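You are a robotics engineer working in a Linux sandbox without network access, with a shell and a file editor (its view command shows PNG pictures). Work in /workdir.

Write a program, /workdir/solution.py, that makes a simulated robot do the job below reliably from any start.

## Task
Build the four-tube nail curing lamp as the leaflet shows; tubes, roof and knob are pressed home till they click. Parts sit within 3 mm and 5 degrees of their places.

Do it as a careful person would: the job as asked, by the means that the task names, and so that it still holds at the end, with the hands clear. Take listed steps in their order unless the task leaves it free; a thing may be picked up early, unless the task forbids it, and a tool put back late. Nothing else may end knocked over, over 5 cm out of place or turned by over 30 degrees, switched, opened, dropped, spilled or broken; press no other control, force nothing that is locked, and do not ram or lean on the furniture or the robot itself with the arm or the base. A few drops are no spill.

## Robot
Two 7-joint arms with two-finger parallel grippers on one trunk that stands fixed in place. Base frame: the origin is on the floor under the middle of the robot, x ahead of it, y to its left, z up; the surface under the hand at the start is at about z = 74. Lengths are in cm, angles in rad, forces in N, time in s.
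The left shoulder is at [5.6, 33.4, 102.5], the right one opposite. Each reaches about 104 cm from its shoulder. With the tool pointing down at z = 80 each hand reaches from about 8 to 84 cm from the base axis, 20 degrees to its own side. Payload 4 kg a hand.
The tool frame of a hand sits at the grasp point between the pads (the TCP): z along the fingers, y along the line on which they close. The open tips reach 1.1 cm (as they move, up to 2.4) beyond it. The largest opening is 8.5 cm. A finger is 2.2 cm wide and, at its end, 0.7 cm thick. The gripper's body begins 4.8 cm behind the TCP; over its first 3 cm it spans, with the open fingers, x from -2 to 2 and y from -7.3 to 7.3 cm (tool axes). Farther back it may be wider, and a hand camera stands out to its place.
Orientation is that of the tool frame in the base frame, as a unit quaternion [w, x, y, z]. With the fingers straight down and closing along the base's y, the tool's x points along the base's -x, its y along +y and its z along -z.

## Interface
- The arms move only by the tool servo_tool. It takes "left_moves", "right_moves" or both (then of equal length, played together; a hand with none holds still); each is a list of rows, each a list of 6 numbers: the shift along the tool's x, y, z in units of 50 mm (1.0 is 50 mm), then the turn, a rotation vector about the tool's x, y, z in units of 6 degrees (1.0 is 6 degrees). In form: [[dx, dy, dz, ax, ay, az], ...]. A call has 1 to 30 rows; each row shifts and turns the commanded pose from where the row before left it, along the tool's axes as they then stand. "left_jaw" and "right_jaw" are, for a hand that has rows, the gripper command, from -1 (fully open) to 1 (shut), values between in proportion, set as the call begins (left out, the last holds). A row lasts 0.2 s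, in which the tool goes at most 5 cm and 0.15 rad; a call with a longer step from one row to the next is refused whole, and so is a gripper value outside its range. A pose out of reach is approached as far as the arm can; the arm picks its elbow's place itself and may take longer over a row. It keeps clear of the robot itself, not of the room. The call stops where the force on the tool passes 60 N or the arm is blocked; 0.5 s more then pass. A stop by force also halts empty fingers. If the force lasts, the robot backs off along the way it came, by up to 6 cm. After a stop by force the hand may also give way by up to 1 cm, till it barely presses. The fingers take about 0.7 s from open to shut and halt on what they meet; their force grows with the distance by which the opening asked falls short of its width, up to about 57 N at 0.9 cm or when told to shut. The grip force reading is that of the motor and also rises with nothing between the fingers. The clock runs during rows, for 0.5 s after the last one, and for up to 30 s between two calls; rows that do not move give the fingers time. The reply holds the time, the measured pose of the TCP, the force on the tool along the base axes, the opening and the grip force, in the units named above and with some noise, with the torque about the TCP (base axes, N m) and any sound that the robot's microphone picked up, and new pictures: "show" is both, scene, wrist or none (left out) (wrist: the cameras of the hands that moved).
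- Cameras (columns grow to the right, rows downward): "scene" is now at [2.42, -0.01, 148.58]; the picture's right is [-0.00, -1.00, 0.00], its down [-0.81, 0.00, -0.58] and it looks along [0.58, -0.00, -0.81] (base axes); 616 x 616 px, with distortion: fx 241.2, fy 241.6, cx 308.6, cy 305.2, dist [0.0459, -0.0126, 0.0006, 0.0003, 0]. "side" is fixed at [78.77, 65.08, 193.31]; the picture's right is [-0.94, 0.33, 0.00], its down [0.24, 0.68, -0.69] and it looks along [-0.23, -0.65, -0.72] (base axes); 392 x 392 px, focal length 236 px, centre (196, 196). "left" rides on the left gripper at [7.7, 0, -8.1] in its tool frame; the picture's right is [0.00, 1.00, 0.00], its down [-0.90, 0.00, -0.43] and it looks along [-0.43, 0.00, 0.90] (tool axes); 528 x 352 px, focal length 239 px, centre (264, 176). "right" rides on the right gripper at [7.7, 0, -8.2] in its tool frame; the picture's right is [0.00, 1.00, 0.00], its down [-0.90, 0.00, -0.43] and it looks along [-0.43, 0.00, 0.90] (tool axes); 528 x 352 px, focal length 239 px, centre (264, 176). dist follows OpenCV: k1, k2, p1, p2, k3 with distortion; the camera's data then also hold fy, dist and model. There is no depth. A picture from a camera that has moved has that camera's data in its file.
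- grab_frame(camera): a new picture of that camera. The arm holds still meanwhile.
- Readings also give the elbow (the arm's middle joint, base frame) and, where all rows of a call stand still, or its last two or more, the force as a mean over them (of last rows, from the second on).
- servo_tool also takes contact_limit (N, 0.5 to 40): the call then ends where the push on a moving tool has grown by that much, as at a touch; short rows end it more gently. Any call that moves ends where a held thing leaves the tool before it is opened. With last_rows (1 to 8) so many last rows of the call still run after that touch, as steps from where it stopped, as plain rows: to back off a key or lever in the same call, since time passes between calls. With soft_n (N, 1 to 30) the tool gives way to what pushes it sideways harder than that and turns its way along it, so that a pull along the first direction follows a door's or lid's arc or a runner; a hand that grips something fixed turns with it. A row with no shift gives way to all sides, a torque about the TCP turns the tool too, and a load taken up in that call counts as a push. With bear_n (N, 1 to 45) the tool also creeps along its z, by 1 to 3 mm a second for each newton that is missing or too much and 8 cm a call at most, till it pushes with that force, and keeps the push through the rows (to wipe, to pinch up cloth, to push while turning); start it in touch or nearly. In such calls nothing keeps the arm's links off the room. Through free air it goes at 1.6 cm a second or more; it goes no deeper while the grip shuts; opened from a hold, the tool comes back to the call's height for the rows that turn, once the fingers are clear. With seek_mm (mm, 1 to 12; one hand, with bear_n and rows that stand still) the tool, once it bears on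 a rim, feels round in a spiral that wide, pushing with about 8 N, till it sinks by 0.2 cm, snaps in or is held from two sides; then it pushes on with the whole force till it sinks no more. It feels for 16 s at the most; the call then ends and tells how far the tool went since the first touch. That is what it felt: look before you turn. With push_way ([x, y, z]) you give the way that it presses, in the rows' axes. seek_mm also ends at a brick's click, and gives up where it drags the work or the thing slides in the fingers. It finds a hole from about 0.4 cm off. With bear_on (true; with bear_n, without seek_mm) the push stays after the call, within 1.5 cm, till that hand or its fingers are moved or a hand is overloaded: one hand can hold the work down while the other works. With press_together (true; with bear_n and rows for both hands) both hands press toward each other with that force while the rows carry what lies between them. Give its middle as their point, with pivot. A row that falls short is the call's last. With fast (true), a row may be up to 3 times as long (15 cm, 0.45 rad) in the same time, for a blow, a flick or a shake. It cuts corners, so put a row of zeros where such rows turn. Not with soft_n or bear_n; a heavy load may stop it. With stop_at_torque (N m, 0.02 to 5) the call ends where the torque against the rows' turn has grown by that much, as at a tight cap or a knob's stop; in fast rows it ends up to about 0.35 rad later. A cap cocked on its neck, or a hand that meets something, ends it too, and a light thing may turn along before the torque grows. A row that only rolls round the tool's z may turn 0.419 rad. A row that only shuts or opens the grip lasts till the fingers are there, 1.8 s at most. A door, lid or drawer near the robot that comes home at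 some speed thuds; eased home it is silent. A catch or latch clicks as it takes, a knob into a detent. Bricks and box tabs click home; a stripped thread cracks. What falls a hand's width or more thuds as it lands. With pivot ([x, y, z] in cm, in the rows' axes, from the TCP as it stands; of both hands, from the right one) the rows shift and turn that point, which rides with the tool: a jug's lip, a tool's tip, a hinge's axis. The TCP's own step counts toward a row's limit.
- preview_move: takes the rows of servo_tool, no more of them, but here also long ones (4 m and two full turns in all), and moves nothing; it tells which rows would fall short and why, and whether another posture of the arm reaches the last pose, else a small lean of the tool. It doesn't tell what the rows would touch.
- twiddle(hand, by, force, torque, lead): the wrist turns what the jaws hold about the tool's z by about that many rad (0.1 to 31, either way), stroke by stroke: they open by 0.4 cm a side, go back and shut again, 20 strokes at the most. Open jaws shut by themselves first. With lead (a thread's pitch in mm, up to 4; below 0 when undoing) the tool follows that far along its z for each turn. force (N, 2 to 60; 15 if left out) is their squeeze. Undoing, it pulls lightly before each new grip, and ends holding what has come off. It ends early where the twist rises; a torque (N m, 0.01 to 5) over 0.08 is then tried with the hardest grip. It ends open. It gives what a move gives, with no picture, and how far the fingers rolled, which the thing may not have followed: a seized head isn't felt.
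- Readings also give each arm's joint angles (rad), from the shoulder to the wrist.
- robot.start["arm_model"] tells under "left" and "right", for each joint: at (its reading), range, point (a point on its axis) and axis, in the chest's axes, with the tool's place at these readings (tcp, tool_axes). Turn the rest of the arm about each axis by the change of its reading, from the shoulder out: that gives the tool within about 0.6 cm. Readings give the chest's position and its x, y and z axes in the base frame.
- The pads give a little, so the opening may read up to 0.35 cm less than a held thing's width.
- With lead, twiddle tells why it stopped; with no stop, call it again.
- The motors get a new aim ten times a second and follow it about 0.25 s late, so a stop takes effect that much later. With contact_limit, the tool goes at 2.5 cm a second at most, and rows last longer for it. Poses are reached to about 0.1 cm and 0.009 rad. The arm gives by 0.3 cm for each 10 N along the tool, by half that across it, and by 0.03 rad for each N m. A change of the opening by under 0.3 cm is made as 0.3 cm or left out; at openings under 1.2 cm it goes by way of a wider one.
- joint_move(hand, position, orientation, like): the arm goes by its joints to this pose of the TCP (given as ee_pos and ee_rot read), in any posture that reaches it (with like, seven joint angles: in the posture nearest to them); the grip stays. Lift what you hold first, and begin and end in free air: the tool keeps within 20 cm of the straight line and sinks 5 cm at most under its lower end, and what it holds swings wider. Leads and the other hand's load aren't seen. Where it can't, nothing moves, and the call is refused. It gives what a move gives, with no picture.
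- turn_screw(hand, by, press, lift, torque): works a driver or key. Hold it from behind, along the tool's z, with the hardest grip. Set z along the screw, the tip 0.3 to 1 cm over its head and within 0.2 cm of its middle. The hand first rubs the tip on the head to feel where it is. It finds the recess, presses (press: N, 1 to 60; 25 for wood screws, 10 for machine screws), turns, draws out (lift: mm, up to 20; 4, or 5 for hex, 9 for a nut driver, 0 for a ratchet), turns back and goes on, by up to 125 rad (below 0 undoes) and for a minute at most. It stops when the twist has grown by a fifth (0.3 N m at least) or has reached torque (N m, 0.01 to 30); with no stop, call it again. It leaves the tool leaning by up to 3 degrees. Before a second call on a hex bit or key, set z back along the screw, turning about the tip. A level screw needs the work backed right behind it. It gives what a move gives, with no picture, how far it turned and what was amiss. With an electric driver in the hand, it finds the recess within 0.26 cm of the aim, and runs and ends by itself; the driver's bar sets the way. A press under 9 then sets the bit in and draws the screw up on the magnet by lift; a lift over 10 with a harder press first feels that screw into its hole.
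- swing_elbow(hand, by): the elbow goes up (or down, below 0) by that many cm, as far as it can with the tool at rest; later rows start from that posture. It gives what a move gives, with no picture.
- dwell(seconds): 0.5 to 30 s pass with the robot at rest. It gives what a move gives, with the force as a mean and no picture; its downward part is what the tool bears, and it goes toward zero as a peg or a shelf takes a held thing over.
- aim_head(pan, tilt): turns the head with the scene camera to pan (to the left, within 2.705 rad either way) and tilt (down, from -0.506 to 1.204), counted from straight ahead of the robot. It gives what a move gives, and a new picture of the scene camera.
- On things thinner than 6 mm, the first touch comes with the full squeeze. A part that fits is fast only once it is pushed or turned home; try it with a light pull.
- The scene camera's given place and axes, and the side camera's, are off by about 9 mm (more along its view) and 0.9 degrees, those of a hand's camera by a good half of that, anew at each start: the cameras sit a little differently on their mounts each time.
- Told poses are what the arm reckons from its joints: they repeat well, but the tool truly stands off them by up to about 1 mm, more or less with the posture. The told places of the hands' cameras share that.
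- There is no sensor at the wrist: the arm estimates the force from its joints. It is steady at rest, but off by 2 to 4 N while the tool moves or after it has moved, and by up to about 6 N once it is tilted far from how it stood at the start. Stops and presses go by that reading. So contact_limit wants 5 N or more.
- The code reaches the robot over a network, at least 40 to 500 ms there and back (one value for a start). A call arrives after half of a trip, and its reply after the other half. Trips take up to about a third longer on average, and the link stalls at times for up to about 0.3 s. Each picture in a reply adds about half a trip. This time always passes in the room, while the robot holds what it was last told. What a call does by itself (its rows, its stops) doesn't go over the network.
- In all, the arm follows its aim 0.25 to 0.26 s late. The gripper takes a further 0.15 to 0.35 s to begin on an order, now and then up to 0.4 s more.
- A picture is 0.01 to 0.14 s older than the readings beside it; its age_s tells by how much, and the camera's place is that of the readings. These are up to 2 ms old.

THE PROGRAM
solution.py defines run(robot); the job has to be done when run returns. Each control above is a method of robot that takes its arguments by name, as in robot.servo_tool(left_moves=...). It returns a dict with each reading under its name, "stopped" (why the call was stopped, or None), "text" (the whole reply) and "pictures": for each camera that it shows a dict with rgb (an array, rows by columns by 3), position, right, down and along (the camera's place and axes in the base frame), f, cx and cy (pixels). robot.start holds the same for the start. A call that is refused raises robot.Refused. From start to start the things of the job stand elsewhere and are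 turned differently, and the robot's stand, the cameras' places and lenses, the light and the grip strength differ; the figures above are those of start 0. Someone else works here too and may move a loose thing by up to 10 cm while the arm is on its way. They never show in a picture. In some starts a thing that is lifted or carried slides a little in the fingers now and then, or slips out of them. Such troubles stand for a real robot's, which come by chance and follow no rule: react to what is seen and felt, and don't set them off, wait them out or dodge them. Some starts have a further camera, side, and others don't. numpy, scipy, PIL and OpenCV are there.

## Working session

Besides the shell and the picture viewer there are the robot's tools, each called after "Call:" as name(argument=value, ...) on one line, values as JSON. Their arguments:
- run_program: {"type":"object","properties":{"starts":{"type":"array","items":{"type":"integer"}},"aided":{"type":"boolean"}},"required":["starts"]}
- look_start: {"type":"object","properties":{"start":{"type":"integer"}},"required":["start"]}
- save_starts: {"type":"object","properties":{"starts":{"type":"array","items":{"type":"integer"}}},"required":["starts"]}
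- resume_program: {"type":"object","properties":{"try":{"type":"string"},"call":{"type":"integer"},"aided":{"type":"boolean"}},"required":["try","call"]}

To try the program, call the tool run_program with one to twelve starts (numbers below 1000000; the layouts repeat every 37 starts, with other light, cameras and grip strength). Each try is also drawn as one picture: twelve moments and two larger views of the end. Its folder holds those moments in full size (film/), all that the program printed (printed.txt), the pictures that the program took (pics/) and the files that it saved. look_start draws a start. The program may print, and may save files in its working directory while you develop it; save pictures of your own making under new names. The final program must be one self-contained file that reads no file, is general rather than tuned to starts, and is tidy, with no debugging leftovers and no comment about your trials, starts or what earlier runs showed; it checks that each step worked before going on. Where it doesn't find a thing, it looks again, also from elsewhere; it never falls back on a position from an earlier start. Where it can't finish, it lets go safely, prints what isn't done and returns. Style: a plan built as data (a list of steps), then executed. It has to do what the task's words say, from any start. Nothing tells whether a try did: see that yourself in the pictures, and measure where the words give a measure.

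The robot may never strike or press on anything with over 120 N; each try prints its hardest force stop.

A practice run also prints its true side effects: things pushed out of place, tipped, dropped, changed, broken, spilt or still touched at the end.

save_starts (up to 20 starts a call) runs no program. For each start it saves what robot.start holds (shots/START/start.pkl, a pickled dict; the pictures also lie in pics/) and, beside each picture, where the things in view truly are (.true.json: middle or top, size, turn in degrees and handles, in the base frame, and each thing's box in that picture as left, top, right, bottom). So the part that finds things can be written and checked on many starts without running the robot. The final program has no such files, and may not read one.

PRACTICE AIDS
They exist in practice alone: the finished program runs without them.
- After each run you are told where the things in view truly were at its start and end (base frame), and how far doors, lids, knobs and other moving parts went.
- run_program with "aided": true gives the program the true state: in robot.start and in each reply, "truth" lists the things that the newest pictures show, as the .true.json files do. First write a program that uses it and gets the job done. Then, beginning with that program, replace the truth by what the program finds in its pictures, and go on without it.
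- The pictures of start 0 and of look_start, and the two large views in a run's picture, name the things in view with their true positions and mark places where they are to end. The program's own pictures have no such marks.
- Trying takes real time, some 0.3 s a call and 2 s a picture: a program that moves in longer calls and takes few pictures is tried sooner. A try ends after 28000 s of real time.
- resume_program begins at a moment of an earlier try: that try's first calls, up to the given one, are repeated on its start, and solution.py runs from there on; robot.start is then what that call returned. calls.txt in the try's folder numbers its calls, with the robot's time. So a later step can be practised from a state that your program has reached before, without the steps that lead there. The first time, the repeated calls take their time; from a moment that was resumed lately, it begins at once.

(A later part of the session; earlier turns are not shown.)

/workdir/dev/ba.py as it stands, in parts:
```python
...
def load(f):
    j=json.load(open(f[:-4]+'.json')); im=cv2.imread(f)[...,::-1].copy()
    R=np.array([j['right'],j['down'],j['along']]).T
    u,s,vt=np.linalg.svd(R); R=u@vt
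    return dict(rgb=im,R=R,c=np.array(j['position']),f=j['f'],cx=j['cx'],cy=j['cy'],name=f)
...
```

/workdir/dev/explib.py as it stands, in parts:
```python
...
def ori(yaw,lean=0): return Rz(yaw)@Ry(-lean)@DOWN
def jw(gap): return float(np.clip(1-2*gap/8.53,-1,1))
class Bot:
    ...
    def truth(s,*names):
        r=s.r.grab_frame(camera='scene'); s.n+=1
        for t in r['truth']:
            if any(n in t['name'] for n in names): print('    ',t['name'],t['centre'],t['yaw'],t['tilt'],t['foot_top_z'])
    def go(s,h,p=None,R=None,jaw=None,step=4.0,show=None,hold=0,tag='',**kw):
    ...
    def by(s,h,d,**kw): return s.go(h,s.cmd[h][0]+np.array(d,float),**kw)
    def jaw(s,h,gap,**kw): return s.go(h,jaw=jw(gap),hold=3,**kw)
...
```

View /workdir/pics/a.png

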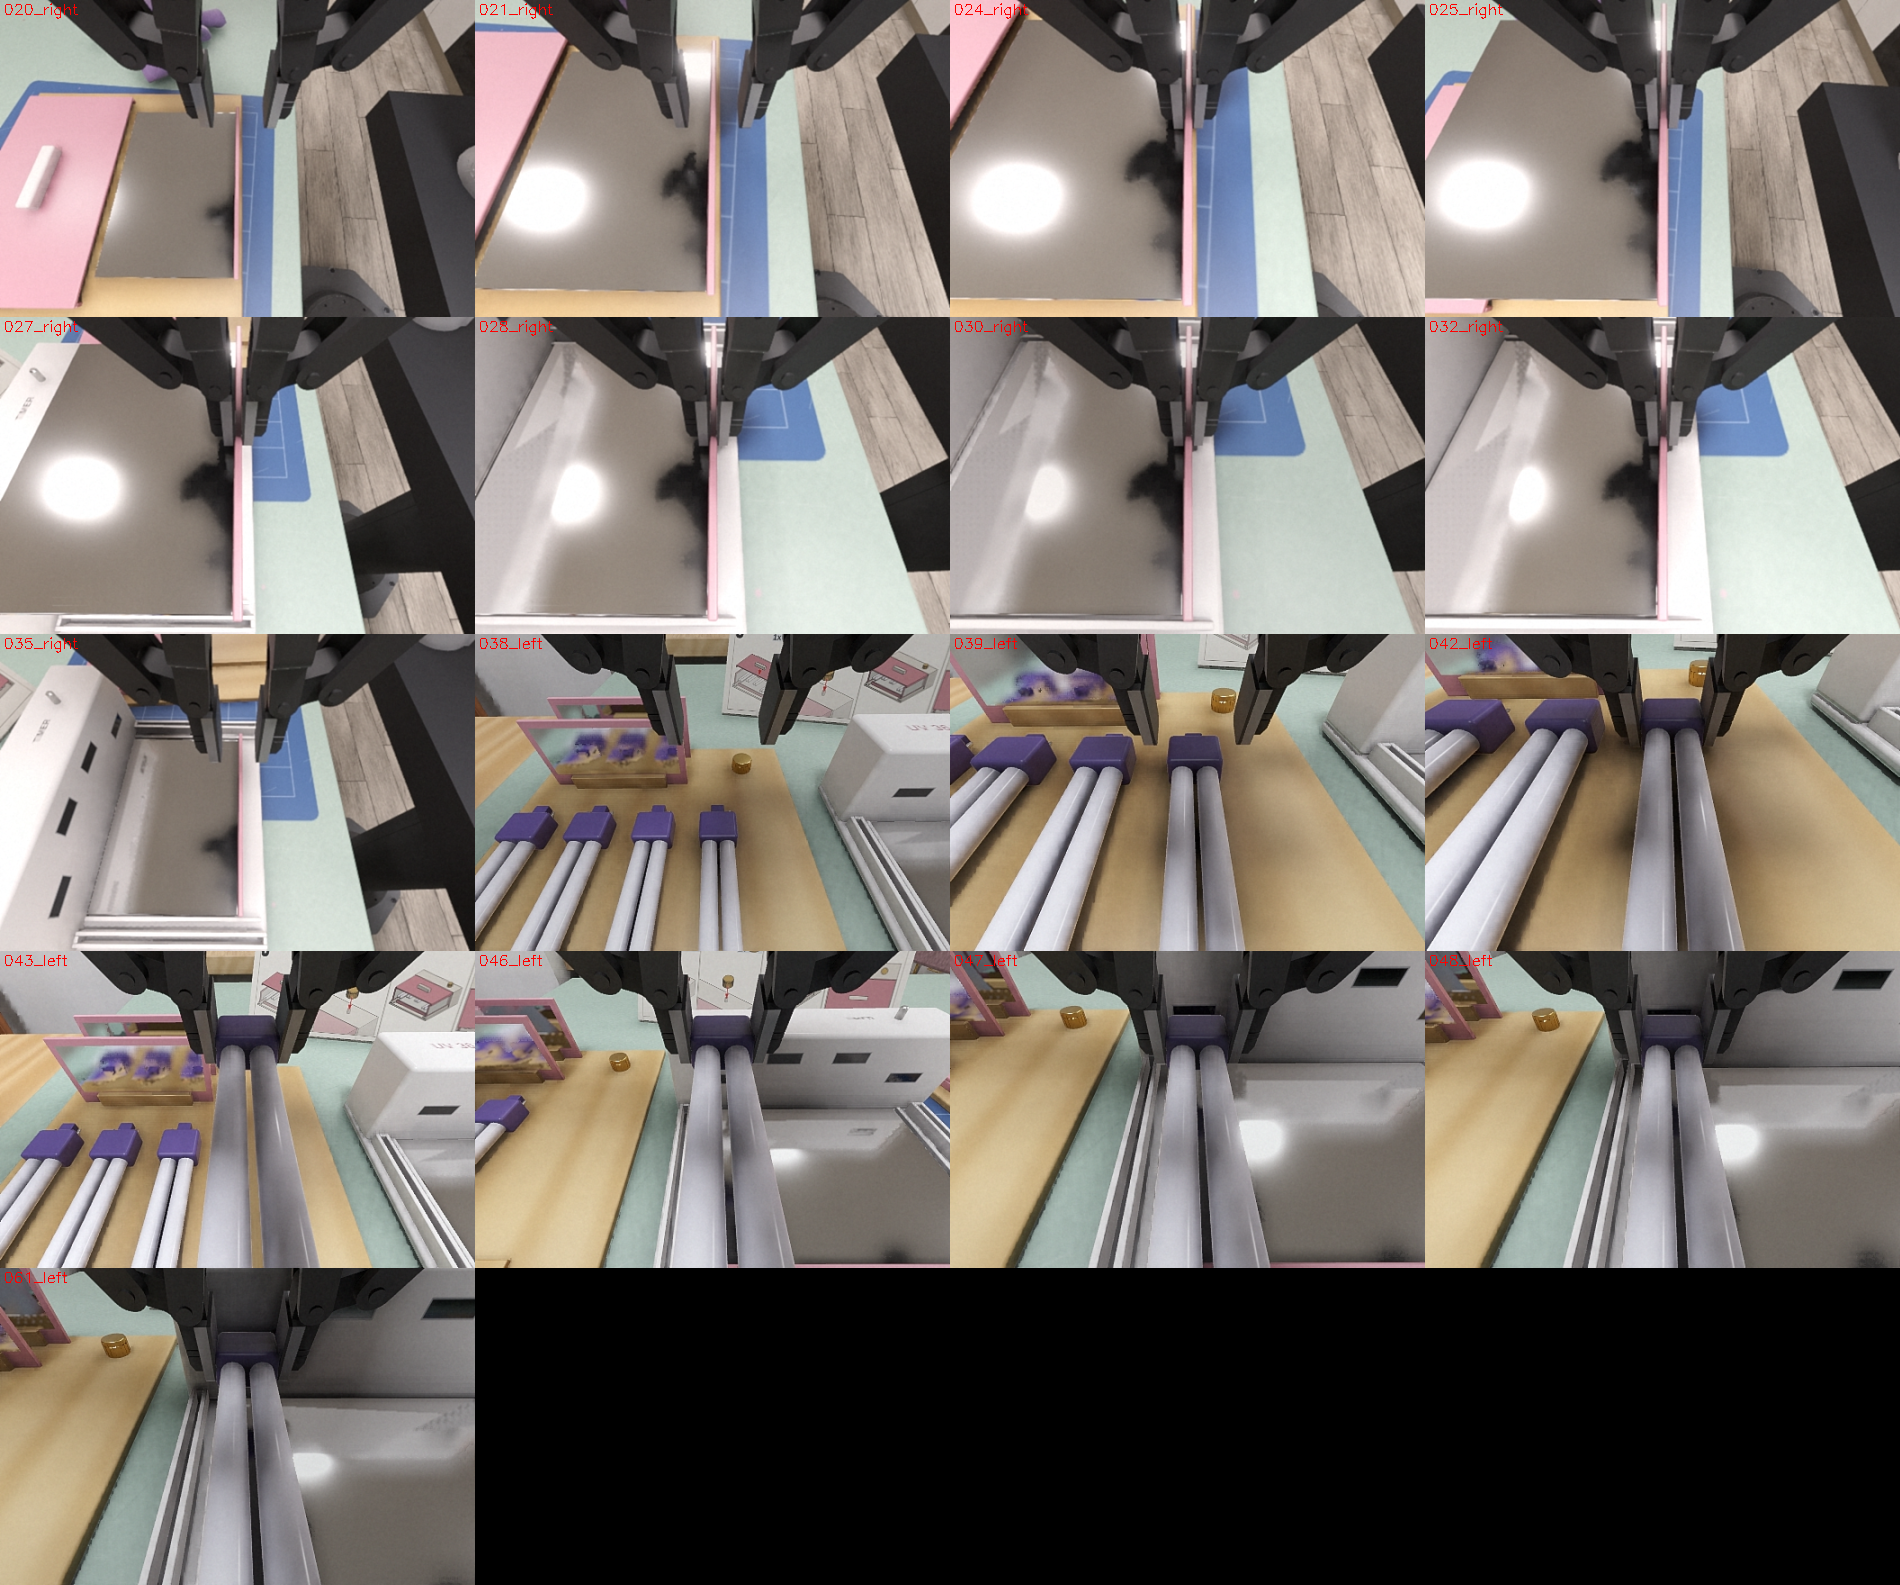

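```bash
cd /workdir; tail -3 runs/008_start2/calls.txt; cat dev/explib.py > solution.py; cat >> solution.py <<'E'
def run(robot):
    b=Bot(robot)
    b.by('right',[0,0,8]); b.go('right',[50,-25,100],ori(0))
    for k,(x,y) in enumerate(((61,2+11.2),(66,2-11.2))):
        g=np.array([x,36,82.5+2.35-1.8])
        b.go('left',[52,30,97],ori(-40),jaw=jw(2.5))
        b.go('left',g+[0,0,8],ori(-90),show='wrist')
        b.go('left',g+[0,0,3],show='wrist')
        b.go('left',g,step=1)
        b.jaw('left',0,show='wrist')
        b.by('left',[0,0,10],step=2,show='wrist')
        b.truth('wall')
        t=np.array([47.4,y,g[2]+.3])
        b.go('left',t+[0,0,9],ori(0-180*0) @ np.eye(3),show='wrist')
        b.go('left',t+[0,0,2],show='wrist')
        for dx,dy in (((0,.3),(0,.15),(0,0)) if k==0 else ((-.4,0),(-.2,0),(0,0))):
            b.go('left',t+[dx,dy,1.5])
            b.go('left',t+[dx,dy,-.3],step=.15,contact_limit=7)
            b.truth('wall')
        b.go('left',show='wrist')
        b.jaw('left',1.6)
        b.by('left',[0,0,10],show='wrist')
        b.truth('wall','body')
    b.go('left',[52,35,100],ori(0))
    g=np.array([58.3,-27.8,77.6+2.3-1.3])
    b.go('right',g+[0,0,10],ori(5-90),jaw=jw(4),show='wrist')
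    b.go('right',g,step=2,show='wrist')
    b.jaw('right',0,show='wrist')
    b.by('right',[0,0,14],step=2,show='wrist')
    t=np.array([47.9,2,g[2]+(83.2-76.0)])
    b.go('right',t+[0,0,6],ori(-90),show='wrist')
    b.go('right',t+[0,0,2],show='wrist')
    b.truth('roof')
    b.go('right',t+[0,0,-.5],step=.15,contact_limit=6)
    b.truth('roof','wall')
    for i in range(10):
        r=b.by('right',[0,0,-.15],hold=2)
        if 'snap' in r['text']: break
    b.truth('roof','wall')
    b.by('right',[0,0,.15*(i+1)],hold=2)
    b.jaw('right',4)
    b.by('right',[0,0,10],show='wrist')
    b.go('right',[50,-25,100],ori(0))
    R=ori(0,15); off=-2.1*R[:,2]+[0,0,0]
    g=np.array([63.5,22.5,75.4])+off
    b.go('left',g+[0,0,10],R,jaw=jw(4),show='wrist')
    b.go('left',g,step=2,show='wrist')
    b.jaw('left',0,show='wrist')
    b.by('left',[0,0,14],step=2,show='wrist')
    t=np.array([57.75,-5,75.4+83.2-74.8])+off
    b.go('left',t+[0,0,5],show='wrist')
    b.go('left',t+[0,0,1.5],show='wrist')
    b.truth('knob')
    for dx,dy in ((0,.4),(0,.2),(0,0)):
        b.go('left',t+[dx,dy,1.5])
        b.go('left',t+[dx,dy,-.3],step=.15,contact_limit=6)
        b.truth('knob')
    for i in range(10):
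        r=b.by('left',[0,0,-.15],hold=2)
        if 'snap' in r['text']: break
    b.by('left',[0,0,.15*(i+1)],hold=2)
    b.jaw('left',4)
    b.by('left',[0,0,10],show='wrist')
    b.truth('knob','roof','wall')
E
```

```text
61 85.7 s servo_tool
62 87.7 s servo_tool
63 88.0 s grab_frame
```

Call:
resume_program(try="runs/008_start2", call=62, aided=true)

```text
start 2: the program ran to its end; ended at 238 s after 101 calls; force stops 0; side effects: none; picture: runs/009_start2/film.png
truly, at the start (base frame, cm): tube lamp body middle [50.0, 2.0, 79.1], turned -90.0 degrees; mirror pan middle [43.8, -28.9, 76.3], turned -85.0 degrees; mirror side wall middle [61.0, 36.0, 78.6], turned -90.0 degrees; mirror side wall middle [66.0, 36.0, 78.6], turned -90.0 degrees; plug-in lamp tube middle [48.7, 42.0, 75.8], turned -90.0 degrees; plug-in lamp tube middle [48.7, 36.5, 75.8], turned -90.0 degrees; plug-in lamp tube middle [48.7, 31.0, 75.8], turned -90.0 degrees; plug-in lamp tube middle [48.7, 25.5, 75.8], turned -90.0 degrees; lamp roof middle [58.3, -27.8, 76.2], turned -85.0 degrees; timer knob middle [63.5, 22.5, 75.6], turned -90.0 degrees; lamp tube board middle [53.5, 31.5, 75.2], turned -90.0 degrees; lamp cover board middle [51.2, -28.3, 74.7], turned -85.0 degrees
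truly, at the end (base frame, cm): tube lamp body middle [50.0, 2.0, 79.1], turned -90.0 degrees; mirror pan middle [48.3, 2.0, 75.9], turned -90.0 degrees; mirror side wall middle [61.0, 36.0, 78.6], turned -90.0 degrees; mirror side wall middle [66.0, 36.0, 78.6], turned -90.0 degrees; plug-in lamp tube middle [48.7, 42.0, 75.8], turned -90.0 degrees; plug-in lamp tube middle [48.7, 36.5, 75.8], turned -90.0 degrees; plug-in lamp tube middle [48.7, 31.0, 75.8], turned -90.0 degrees; plug-in lamp tube middle [48.4, 10.1, 79.2], turned -90.0 degrees; lamp roof middle [46.7, 1.8, 79.6], turned -90.0 degrees; timer knob middle [63.5, 22.5, 75.6], turned -90.0 degrees; tube lamp leaflet middle [85.8, 1.4, 87.3], turned -104.0 degrees; lamp cover board middle [51.2, -28.3, 74.7], turned -85.0 degrees; lamp tube board middle [53.5, 31.5, 75.2], turned -90.0 degrees; purple towel middle [53.4, -56.7, 76.2], its own corners [[53.4, -49.2, 74.3], [41.9, -58.8, 74.9], [63.4, -63.3, 74.3], [50.9, -49.5, 79.7]], 29% lying open
6] -90.0 0 [74.8, 76.4]
88  l 221.8 [77.99 14.48 87.88] e [20.78 19.48  2.5 ] [-0.3 -0.6 -8.1] F [1.0, -0.4, 3.1] T [0.13, 0.37, 0.09] g 0.0 34.0 q [3.0, -1.3, 1.7, 0.8, 1.4, 1.4, 2.6]
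89  l 223.0 [77.97 14.48 87.68] e [20.76 19.48  2.45] [-0.3 -0.6 -8.1] F [1.6, -0.6, 2.4] T [0.26, 0.32, 0.28] g 0.0 33.6 q [3.0, -1.3, 1.7, 0.8, 1.4, 1.4, 2.6]
90  l 224.3 [77.97 14.46 87.56] e [20.76 19.46  2.48] [-0.3 -0.6 -8.1] F [1.2, -0.1, 1.9] T [0.16, 0.28, 0.26] g 0.0 33.7 q [3.0, -1.3, 1.7, 0.8, 1.4, 1.4, 2.6]
91  l 225.5 [77.98 14.47 87.44] e [20.77 19.47  2.51] [-0.3 -0.6 -8.1] F [1.1, 0.1, 2.3] T [0.18, 0.35, 0.23] g 0.0 34.0 q [3.0, -1.3, 1.7, 0.8, 1.4, 1.4, 2.6]
92  l 226.7 [77.87 14.5  87.24] e [20.66 19.5   2.46] [-0.3 -0.6 -8.1] F [1.2, -1.1, 1.8] T [0.3, 0.27, 0.22] g 0.0 34.2 q [3.0, -1.3, 1.7, 0.8, 1.4, 1.4, 2.6]
93  l 227.9 [77.88 14.51 87.15] e [20.67 19.51  2.52] [-0.3 -0.6 -8.1] F [1.0, -1.1, 1.8] T [0.33, 0.16, 0.26] g 0.0 34.3 q [3.0, -1.3, 1.7, 0.8, 1.4, 1.4, 2.6]
94  l 229.2 [77.95 14.5  86.94] e [20.74 19.5   2.46] [-0.3 -0.6 -8.1] F [-0.1, -2.2, 2.7] T [0.41, 0.04, 0.42] g 0.0 34.2 q [3.0, -1.3, 1.7, 0.8, 1.4, 1.4, 2.6]
95  l 230.4 [77.95 14.49 86.83] e [20.74 19.49  2.5 ] [-0.3 -0.6 -8.1] F [-0.3, -2.1, 3.1] T [0.37, -0.01, 0.39] g 0.0 33.4 q [3.0, -1.3, 1.7, 0.8, 1.4, 1.4, 2.6]
96  l 231.6 [77.97 14.47 86.73] e [20.76 19.47  2.55] [-0.3 -0.6 -8.1] F [-0.3, -2.0, 2.7] T [0.46, 0.02, 0.39] g 0.0 34.2 q [3.0, -1.3, 1.7, 0.8, 1.4, 1.4, 2.6]
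97  l 232.9 [77.98 14.47 86.49] e [20.77 19.47  2.46] [-0.3 -0.6 -8.1] F [-0.9, -1.8, 2.4] T [0.41, -0.15, 0.31] g 0.0 34.1 q [3.0, -1.3, 1.7, 0.9, 1.4, 1.4, 2.6]
98  l 234.1 [77.97 14.54 88.  ] e [20.76 19.54  2.47] [-0.3 -0.6 -8.1] F [1.0, -0.2, 0.3] T [0.24, 0.15, -0.04] g 0.0 33.5 q [3.0, -1.3, 1.7, 0.8, 1.4, 1.4, 2.6]
99  l 236.1 [77.97 14.54 88.09] e [20.76 19.54  2.56] [-0.3 -0.6 -8.1] F [0.2, -0.1, -0.8] T [0.22, 0.03, 0.03] g 4.0 0.0 q [3.0, -1.3, 1.7, 0.8, 1.4, 1.4, 2.6]
100  l 237.3 [77.86 14.62 94.24] e [20.65 19.62 -1.29] [-0.5 -0.7 -7.8] F [-1.8, -0.1, 1.5] T [0.1, -0.14, 0.1] g 4.0 0.1 q [3.1, -1.2, 1.7, 0.7, 1.4, 1.5, 2.6] left hand out of reach, approached as far as the arm can: row 2 (row 2: joint 1 at its end (1 is at the shoulder); short by 0.6 cm and 0.0 rad)
     mirror side wall [61.0, 36.0, 78.6] -90.0 0 [74.8, 82.5]
     mirror side wall [66.0, 36.0, 78.6] -90.0 0 [74.8, 82.5]
     lamp roof [46.7, 1.8, 79.6] -90.0 8 [76.3, 82.9]
     timer knob [63.5, 22.5, 75.6] -90.0 0 [74.8, 76.4]
```

```bash
cd /workdir; ls; ls dev; cat dev/explib.py; cat dev/pr.sh; ls tries 2>/dev/null
```

```text
dev
pics
runs
shots
solution.py
start0
survey.py
survey2.py
ba.py
cal_left.npy
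cal_right.npy
explib.py
leaf.py
leafplane.npy
mont.py
pr.sh
rect.py
import numpy as np, cv2, time
from scipy.spatial.transform import Rotation as Rot
def quat2R(q): return Rot.from_quat([q[1],q[2],q[3],q[0]]).as_matrix()
def R2quat(R):
    q=Rot.from_matrix(R).as_quat(); return [float(q[3]),float(q[0]),float(q[1]),float(q[2])]
def Rz(a): return Rot.from_euler('z',a,degrees=True).as_matrix()
def Ry(a): return Rot.from_euler('y',a,degrees=True).as_matrix()
def Rx(a): return Rot.from_euler('x',a,degrees=True).as_matrix()
DOWN=np.diag([-1.,1,-1])
CAM=np.array([7.7,0,-8.1])
CAMR=np.array([[0,1,0],[-0.903,0,-0.43],[-0.43,0,0.903]]).T
def ori(yaw,lean=0): return Rz(yaw)@Ry(-lean)@DOWN
def jw(gap): return float(np.clip(1-2*gap/8.53,-1,1))
class Bot:
    def __init__(s,robot):
        s.r=robot; s.last=robot.start; s.cmd={h:s.pose(h) for h in('left','right')}; s.n=0
    def pose(s,h): return np.array(s.last[h+'_ee_pos'],float),quat2R(s.last[h+'_ee_rot'])
    def rows(s,p0,R0,p1,R1,step=4.0,astep=0.13):
        rv=Rot.from_matrix(R0.T@R1).as_rotvec()
        n=int(max(1,np.ceil(np.linalg.norm(p1-p0)/step),np.ceil(np.linalg.norm(rv)/astep)))
        out=[];R=R0
        for i in range(n):
            d=R.T@((p1-p0)/n)
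            out.append([*(d/5.0),*(rv/n/np.radians(6))]); R=R@Rot.from_rotvec(rv/n).as_matrix()
        return [[float(x) for x in r] for r in out]
    def say(s,h,tag=''):
        p1,R1=s.pose(h); p,R=s.cmd[h]; L=s.last
        extra=[l for l in L['text'].split('\n') if not l.startswith(('t:','left_','right_','chest','left joints','right joints'))]
        print(s.n,tag,h[0],L['t'],p1,'e',np.round(p1-p,2),np.round(np.degrees(Rot.from_matrix(R1@R.T).as_rotvec()),1),'F',L[h+'_ft_force'],'T',L[h+'_wrist_torque'],'g',L[h+'_finger_gap'],L[h+'_gripper_force'],'q',np.round(L[h+'_joint angles'],1).tolist(),*extra)
    def truth(s,*names):
        r=s.r.grab_frame(camera='scene'); s.n+=1
        for t in r['truth']:
            if any(n in t['name'] for n in names): print('    ',t['name'],t['centre'],t['yaw'],t['tilt'],t['foot_top_z'])
    def go(s,h,p=None,R=None,jaw=None,step=4.0,show=None,hold=0,tag='',**kw):
        p0,R0=s.cmd[h]
        if R is None: R=R0
        if p is None: p=p0
        p=np.array(p,float)
        rows=s.rows(p0,R0,p,R,step)+[[0.]*6]*hold
        s.cmd[h]=(p,R)
        while rows:
            a={h+'_moves':rows[:30]}; rows=rows[30:]
            if jaw is not None: a[h+'_jaw']=jaw
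            if show and not rows: a['show']=show
            s.last=s.r.servo_tool(**a,**kw); s.n+=1
            if s.last['stopped']: break
        s.say(h,tag)
        if s.last['stopped']:
            d=p-p0; m=s.pose(h)[0]
            s.cmd[h]=(p0+d*((m-p0)@d)/(d@d),R) if 'line' in s.last['stopped'] else s.pose(h)
        return s.last
    def by(s,h,d,**kw): return s.go(h,s.cmd[h][0]+np.array(d,float),**kw)
    def jaw(s,h,gap,**kw): return s.go(h,jaw=jw(gap),hold=3,**kw)
    def look(s,h,target,dist,yaw,pitch,jaw=None):
        R=Rz(yaw)@Ry(-(64.5-pitch))@DOWN
        along=R@CAMR[:,2]
        cam=np.array(target,float)-dist*along
        return s.go(h,cam-R@CAM,R,jaw=jaw,show='wrist')
#!/bin/bash
grep -v -E '^     (lamp tube board|tube lamp leaf|lamp cover)' runs/$1*/printed.txt | sed 's/  */ /g; s/-0\. /0 /g; s/-0\.\]/0]/g' | cut -c1-${2:-230}
```

```bash
cd /workdir; cat solution.py | sed -n 1,400p | tail -120; cat dev/ba.py; cat dev/rect.py; cat dev/mont.py
```

```text
def quat2R(q): return Rot.from_quat([q[1],q[2],q[3],q[0]]).as_matrix()
def R2quat(R):
    q=Rot.from_matrix(R).as_quat(); return [float(q[3]),float(q[0]),float(q[1]),float(q[2])]
def Rz(a): return Rot.from_euler('z',a,degrees=True).as_matrix()
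def Ry(a): return Rot.from_euler('y',a,degrees=True).as_matrix()
def Rx(a): return Rot.from_euler('x',a,degrees=True).as_matrix()
DOWN=np.diag([-1.,1,-1])
CAM=np.array([7.7,0,-8.1])
CAMR=np.array([[0,1,0],[-0.903,0,-0.43],[-0.43,0,0.903]]).T
def ori(yaw,lean=0): return Rz(yaw)@Ry(-lean)@DOWN
def jw(gap): return float(np.clip(1-2*gap/8.53,-1,1))
class Bot:
    def __init__(s,robot):
        s.r=robot; s.last=robot.start; s.cmd={h:s.pose(h) for h in('left','right')}; s.n=0
    def pose(s,h): return np.array(s.last[h+'_ee_pos'],float),quat2R(s.last[h+'_ee_rot'])
    def rows(s,p0,R0,p1,R1,step=4.0,astep=0.13):
        rv=Rot.from_matrix(R0.T@R1).as_rotvec()
        n=int(max(1,np.ceil(np.linalg.norm(p1-p0)/step),np.ceil(np.linalg.norm(rv)/astep)))
        out=[];R=R0
        for i in range(n):
            d=R.T@((p1-p0)/n)
            out.append([*(d/5.0),*(rv/n/np.radians(6))]); R=R@Rot.from_rotvec(rv/n).as_matrix()
        return [[float(x) for x in r] for r in out]
    def say(s,h,tag=''):
        p1,R1=s.pose(h); p,R=s.cmd[h]; L=s.last
        extra=[l for l in L['text'].split('\n') if not l.startswith(('t:','left_','right_','chest','left joints','right joints'))]
        print(s.n,tag,h[0],L['t'],p1,'e',np.round(p1-p,2),np.round(np.degrees(Rot.from_matrix(R1@R.T).as_rotvec()),1),'F',L[h+'_ft_force'],'T',L[h+'_wrist_torque'],'g',L[h+'_finger_gap'],L[h+'_gripper_force'],'q',np.round(L[h+'_joint angles'],1).tolist(),*extra)
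    def truth(s,*names):
        r=s.r.grab_frame(camera='scene'); s.n+=1
        for t in r['truth']:
            if any(n in t['name'] for n in names): print('    ',t['name'],t['centre'],t['yaw'],t['tilt'],t['foot_top_z'])
    def go(s,h,p=None,R=None,jaw=None,step=4.0,show=None,hold=0,tag='',**kw):
        p0,R0=s.cmd[h]
        if R is None: R=R0
        if p is None: p=p0
        p=np.array(p,float)
        rows=s.rows(p0,R0,p,R,step)+[[0.]*6]*hold
        s.cmd[h]=(p,R)
        while rows:
            a={h+'_moves':rows[:30]}; rows=rows[30:]
            if jaw is not None: a[h+'_jaw']=jaw
            if show and not rows: a['show']=show
            s.last=s.r.servo_tool(**a,**kw); s.n+=1
            if s.last['stopped']: break
        s.say(h,tag)
        if s.last['stopped']:
            d=p-p0; m=s.pose(h)[0]
            s.cmd[h]=(p0+d*((m-p0)@d)/(d@d),R) if 'line' in s.last['stopped'] else s.pose(h)
        return s.last
    def by(s,h,d,**kw): return s.go(h,s.cmd[h][0]+np.array(d,float),**kw)
    def jaw(s,h,gap,**kw): return s.go(h,jaw=jw(gap),hold=3,**kw)
    def look(s,h,target,dist,yaw,pitch,jaw=None):
        R=Rz(yaw)@Ry(-(64.5-pitch))@DOWN
        along=R@CAMR[:,2]
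        cam=np.array(target,float)-dist*along
        return s.go(h,cam-R@CAM,R,jaw=jaw,show='wrist')
def run(robot):
    b=Bot(robot)
    b.by('right',[0,0,8]); b.go('right',[50,-25,100],ori(0))
    for k,(x,y) in enumerate(((61,2+11.2),(66,2-11.2))):
        g=np.array([x,36,82.5+2.35-1.8])
        b.go('left',[52,30,97],ori(-40),jaw=jw(2.5))
        b.go('left',g+[0,0,8],ori(-90),show='wrist')
        b.go('left',g+[0,0,3],show='wrist')
        b.go('left',g,step=1)
        b.jaw('left',0,show='wrist')
        b.by('left',[0,0,10],step=2,show='wrist')
        b.truth('wall')
        t=np.array([47.4,y,g[2]+.3])
        b.go('left',t+[0,0,9],ori(0-180*0) @ np.eye(3),show='wrist')
        b.go('left',t+[0,0,2],show='wrist')
        for dx,dy in (((0,.3),(0,.15),(0,0)) if k==0 else ((-.4,0),(-.2,0),(0,0))):
            b.go('left',t+[dx,dy,1.5])
            b.go('left',t+[dx,dy,-.3],step=.15,contact_limit=7)
            b.truth('wall')
        b.go('left',show='wrist')
        b.jaw('left',1.6)
        b.by('left',[0,0,10],show='wrist')
        b.truth('wall','body')
    b.go('left',[52,35,100],ori(0))
    g=np.array([58.3,-27.8,77.6+2.3-1.3])
    b.go('right',g+[0,0,10],ori(5-90),jaw=jw(4),show='wrist')
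    b.go('right',g,step=2,show='wrist')
    b.jaw('right',0,show='wrist')
    b.by('right',[0,0,14],step=2,show='wrist')
    t=np.array([47.9,2,g[2]+(83.2-76.0)])
    b.go('right',t+[0,0,6],ori(-90),show='wrist')
    b.go('right',t+[0,0,2],show='wrist')
    b.truth('roof')
    b.go('right',t+[0,0,-.5],step=.15,contact_limit=6)
    b.truth('roof','wall')
    for i in range(10):
        r=b.by('right',[0,0,-.15],hold=2)
        if 'snap' in r['text']: break
    b.truth('roof','wall')
    b.by('right',[0,0,.15*(i+1)],hold=2)
    b.jaw('right',4)
    b.by('right',[0,0,10],show='wrist')
    b.go('right',[50,-25,100],ori(0))
    R=ori(0,15); off=-2.1*R[:,2]+[0,0,0]
    g=np.array([63.5,22.5,75.4])+off
    b.go('left',g+[0,0,10],R,jaw=jw(4),show='wrist')
    b.go('left',g,step=2,show='wrist')
    b.jaw('left',0,show='wrist')
    b.by('left',[0,0,14],step=2,show='wrist')
    t=np.array([57.75,-5,75.4+83.2-74.8])+off
    b.go('left',t+[0,0,5],show='wrist')
    b.go('left',t+[0,0,1.5],show='wrist')
    b.truth('knob')
    for dx,dy in ((0,.4),(0,.2),(0,0)):
        b.go('left',t+[dx,dy,1.5])
        b.go('left',t+[dx,dy,-.3],step=.15,contact_limit=6)
        b.truth('knob')
    for i in range(10):
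        r=b.by('left',[0,0,-.15],hold=2)
        if 'snap' in r['text']: break
    b.by('left',[0,0,.15*(i+1)],hold=2)
    b.jaw('left',4)
    b.by('left',[0,0,10],show='wrist')
    b.truth('knob','roof','wall')
import cv2,json,glob,sys,numpy as np
from scipy.spatial.transform import Rotation as Rot
from scipy.optimize import least_squares
def load(f):
    j=json.load(open(f[:-4]+'.json')); im=cv2.imread(f)[...,::-1].copy()
    R=np.array([j['right'],j['down'],j['along']]).T
    u,s,vt=np.linalg.svd(R); R=u@vt
    return dict(rgb=im,R=R,c=np.array(j['position']),f=j['f'],cx=j['cx'],cy=j['cy'],name=f)
def corr(v,x): return v['R']@Rot.from_rotvec(x[:3]).as_matrix(), v['c']+v['R']@x[3:6]
def calib(views,verbose=True,freef=False):
    sift=cv2.SIFT_create(contrastThreshold=0.02)
    F=[]
    for v in views:
        g=cv2.cvtColor(v['rgb'],cv2.COLOR_RGB2GRAY)
        m=np.full(g.shape,255,np.uint8); m[222:,:]=0; m[222:,200:330]=255
        k,d=sift.detectAndCompute(g,m)
        F.append((np.array([p.pt for p in k])-0.25+0.5,d))
    I=[];J=[];A=[];B=[]
    bf=cv2.BFMatcher()
    for i in range(len(views)):
        for j in range(i+1,len(views)):
            if np.linalg.norm(views[i]['c']-views[j]['c'])<2: continue
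            for m,n in bf.knnMatch(F[i][1],F[j][1],k=2):
                if m.distance<0.7*n.distance:
                    I.append(i);J.append(j);A.append(F[i][0][m.queryIdx]);B.append(F[j][0][m.trainIdx])
    I,J,A,B=map(np.array,(I,J,A,B))
    def res(x,sel):
        P=[corr(v,x) for v in views]; R=np.array([p[0] for p in P]); C=np.array([p[1] for p in P])
        f=views[0]['f']+(x[6] if freef else 0); cc=np.array([264,176])+(x[7:9] if freef else 0)
        a=np.einsum('nij,nj->ni',R[I[sel]],np.c_[(A[sel]-cc)/f,np.ones(sel.sum())])
        b=np.einsum('nij,nj->ni',R[J[sel]],np.c_[(B[sel]-cc)/f,np.ones(sel.sum())])
        t=C[J[sel]]-C[I[sel]]
        na=np.cross(t,a);nb=np.cross(t,b)
        e=np.einsum('ni,ni->n',na,b)
        ga=np.einsum('nji,nj->ni',R[J[sel]],na)[:,:2];gb=np.einsum('nji,nj->ni',R[I[sel]],nb)[:,:2]
        return f*e/np.sqrt((ga**2).sum(1)+(gb**2).sum(1))
    x=np.zeros(9 if freef else 6); al=np.ones(len(I),bool)
    for th in (10,4,2,1):
        sel=np.abs(res(x,al))<th
        o=least_squares(res,x,args=(sel,),loss='cauchy',f_scale=th/3); x=o.x
    if verbose:
        r=res(x,sel); cov=np.linalg.inv(o.jac.T@o.jac)*r.var()
        print(sel.sum(),len(I),'rms',r.std().round(3),'x',np.degrees(x[:3]).round(3),x[3:].round(3),'sd',np.degrees(np.sqrt(np.diag(cov))[:3]).round(3),np.sqrt(np.diag(cov))[3:].round(3))
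    return x
if __name__=='__main__':
    for h in('right','left'):
        V=[load(f) for d in sys.argv[1:] for f in sorted(glob.glob(d+f'/pics/*_{h}.png'))]
        x=calib(V); np.save(f'dev/cal_{h}.npy',x); calib(V,freef=True); calib(V[::2]); calib(V[1::2])
import sys; sys.path.insert(0,'dev')
from ba import *
def cview(f,x=None):
    v=load(f); h='left' if 'left' in f else 'right'
    if x is None: x=np.load(f'dev/cal_{h}.npy')
    v['R'],v['c']=corr(v,x); return v
def proj(v,P):
    q=(np.asarray(P,float)-v['c'])@v['R']
    return np.stack([q[...,0]/q[...,2]*v['f']+v['cx']-.5,q[...,1]/q[...,2]*v['f']+v['cy']-.5],-1)
def rect(v,o,a,b,ra,rb,s=50,grid=1,gain=None):
    A=np.arange(ra[0],ra[1],1/s);B=np.arange(rb[1],rb[0],-1/s)
    P=np.array(o,float)+A[None,:,None]*np.array(a,float)+B[:,None,None]*np.array(b,float)
    uv=proj(v,P).astype(np.float32)
    im=cv2.remap(v['rgb'],uv[...,0],uv[...,1],cv2.INTER_CUBIC)
    if gain: im=np.clip((im.astype(float)-gain[0])*255/(gain[1]-gain[0]),0,255).astype(np.uint8)
    ov=im.copy()
    for t in np.arange(np.ceil(ra[0]),ra[1],grid):
        x=int(round((t-ra[0])*s)); cv2.line(ov,(x,0),(x,im.shape[0]),(255,0,0),1)
    for t in np.arange(np.ceil(rb[0]),rb[1],grid):
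        y=int(round((rb[1]-t)*s)); cv2.line(ov,(0,y),(im.shape[1],y),(255,0,0),1)
    im=cv2.addWeighted(im,.7,ov,.3,0)
    for t in np.arange(np.ceil(ra[0]),ra[1],1): cv2.putText(im,f'{t:g}',(int((t-ra[0])*s)+2,12),0,.4,(0,0,255),1)
    for t in np.arange(np.ceil(rb[0]),rb[1],1): cv2.putText(im,f'{t:g}',(2,int((rb[1]-t)*s)-2),0,.4,(0,0,255),1)
    return im
def save(f,ims,axis=0): cv2.imwrite(f,np.concatenate(ims,axis)[...,::-1])
import cv2,sys,numpy as np
# mont.py out scale cols files...
out,sc,cols=sys.argv[1],float(sys.argv[2]),int(sys.argv[3])
ims=[]
for f in sys.argv[4:]:
    rot=f.endswith('@'); f=f.rstrip('@')
    a=cv2.imread(f)
    if rot: a=a[::-1,::-1].copy()
    a=cv2.resize(a,None,fx=sc,fy=sc,interpolation=cv2.INTER_CUBIC if sc>1 else cv2.INTER_AREA)
    cv2.putText(a,f.split('/')[-1][:-4] if 'shots' not in f else f.split('/')[1],(3,14),0,0.5,(0,0,255),1)
    ims.append(a)
H=max(a.shape[0] for a in ims);W=max(a.shape[1] for a in ims)
rows=(len(ims)+cols-1)//cols
M=np.zeros((rows*H,cols*W,3),np.uint8)
for i,a in enumerate(ims): M[i//cols*H:i//cols*H+a.shape[0],i%cols*W:i%cols*W+a.shape[1]]=a
cv2.imwrite(out,M)
```

View /workdir/start0/pics/000_scene.png

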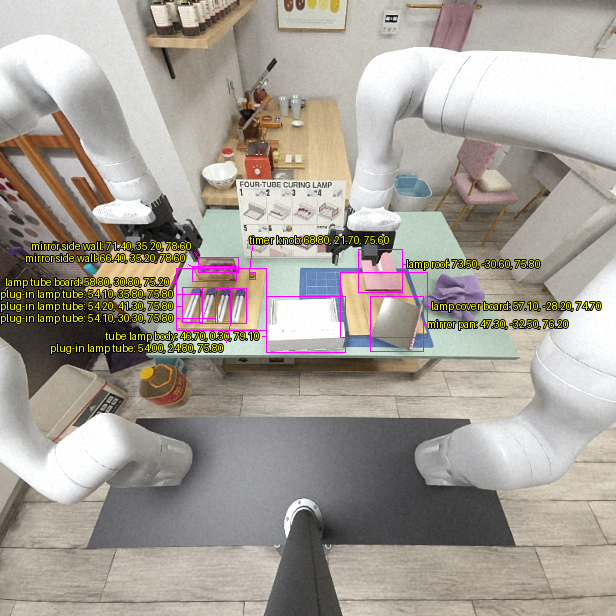

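```bash
cd /workdir; ls runs; ls runs/008*/ runs/008*/pics | head -80; cat runs/008*/calls.txt | tail -30; python3 -c "
import pickle,numpy as np
s=pickle.load(open('shots/2/start.pkl','rb'))
for k,v in s.items():
    if k not in('pictures','text'): print(k,v)
"
```

```text
002_start1
004_start2
005_start2
006_start2
007_start2
008_start2
009_start2
runs/008_start2/:
calls.txt
film
film.png
pics
printed.txt
solution.py

runs/008_start2/pics:
051_left.json
051_left.png
058_right.json
058_right.png
058_scene.json
058_scene.png
059_scene.json
059_scene.png
071_left.json
071_left.png
071_scene.json
071_scene.png
072_scene.json
072_scene.png
075_left.json
075_left.png
075_scene.json
075_scene.png
076_scene.json
076_scene.png
34 46.5 s servo_tool
35 47.7 s servo_tool
36 49.4 s servo_tool
37 51.3 s servo_tool
38 53.1 s servo_tool
39 53.3 s grab_frame
40 54.8 s servo_tool
41 55.9 s servo_tool
42 56.8 s servo_tool
43 57.8 s servo_tool
44 61.0 s servo_tool
45 62.6 s servo_tool
46 66.4 s servo_tool
47 69.2 s servo_tool
48 69.5 s grab_frame
49 71.6 s servo_tool
50 72.8 s servo_tool
51 74.1 s servo_tool
52 75.3 s servo_tool
53 76.5 s servo_tool
54 77.8 s servo_tool
55 79.0 s servo_tool
56 80.2 s servo_tool
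57 81.5 s servo_tool
58 82.3 s servo_tool
59 82.6 s grab_frame
60 83.9 s servo_tool
61 85.7 s servo_tool
62 87.7 s servo_tool
63 88.0 s grab_frame
stopped None
t 0.0
left_ee_pos [46.04, 28.9, 109.5]
left_ee_rot [0.0, -0.001, 1.0, 0.0]
left_ft_force [0.0, 0.0, 0.0]
left_wrist_torque [0.0, 0.0, 0.0]
left_finger_gap 8.53
left_gripper_force 0.0
left_joint angles [2.358, -0.792, 1.316, 1.484, 0.789, 1.813, 2.236]
left_elbow [27.6, 53.1, 132.49]
right_ee_pos [37.56, -1.88, 104.52]
right_ee_rot [0.001, -0.001, 1.0, 0.0]
right_ft_force [0.0, 0.0, 0.0]
right_wrist_torque [0.0, 0.0, 0.0]
right_finger_gap 8.53
right_gripper_force 0.1
right_joint angles [0.733, 0.332, -0.061, 1.457, 0.021, 1.351, 2.347]
right_elbow [16.51, -24.29, 142.29]
chest position [-0.01, 0.01, 102.48]
chest axes [[1.0, 0.0, 0.0], [0.0, 1.0, 0.0], [0.0, 0.0, 1.0]]
arm_model {'left': {'at': [2.35759, -0.79273, 1.31528, 1.48318, 0.78976, 1.81322, 2.23507], 'range': [[-3.05433, 3.05433], [-2.19911, 2.19911], [-3.05433, 3.05433], [0.03491, 2.53073], [-3.05433, 3.05433], [-2.04204, 2.04204], [-3.05433, 3.05433]], 'point': [[6.0, 33.0, -12.84], [6.38, 32.62, 0.0], [17.44, 42.75, 14.77], [27.63, 53.14, 29.97], [39.71, 37.04, 35.43], [46.05, 28.94, 37.98], [46.04, 28.92, 21.23]], 'axis': [[0.0, 0.0, -1.0], [0.7061, -0.7081, 0.0], [0.5044, 0.503, 0.7018], [0.6593, 0.3005, -0.6892], [0.5995, -0.7633, 0.2408], [0.7864, 0.6177, 0.0001], [0.0006, -0.0005, -1.0]], 'slides': [False, False, False, False, False, False, False], 'tcp': [46.05, 28.91, 7.03], 'tool_axes': [[-1.0, -0.0015, -0.0006], [-0.0015, 1.0, -0.0005], [0.0006, -0.0005, -1.0]]}, 'right': {'at': [0.73304, 0.33161, -0.06039, 1.45805, 0.02077, 1.35176, 2.34834], 'range': [[-3.05433, 3.05433], [-2.19911, 2.19911], [-3.05433, 3.05433], [0.03491, 2.53073], [-3.05433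, 3.05433], [-2.04204, 2.04204], [-3.05433, 3.05433]], 'point': [[6.0, -33.0, -12.84], [6.36, -33.4, 0.0], [11.88, -29.29, 19.89], [16.52, -24.26, 39.8], [30.32, -9.29, 35.29], [37.55, -1.9, 33.0], [37.56, -1.88, 16.25]], 'axis': [[0.0, 0.0, 1.0], [-0.6691, 0.7432, 0.0], [-0.242, -0.2179, -0.9455], [-0.7103, 0.7036, 0.0197], [-0.684, -0.6966, 0.2166], [-0.7136, 0.7005, -0.0006], [-0.0009, -0.0001, 1.0]], 'slides': [False, False, False, False, False, False, False], 'tcp': [37.57, -1.88, 2.05], 'tool_axes': [[-1.0, -0.0014, -0.0009], [-0.0014, 1.0, 0.0001], [0.0009, 0.0001, -1.0]]}}
```

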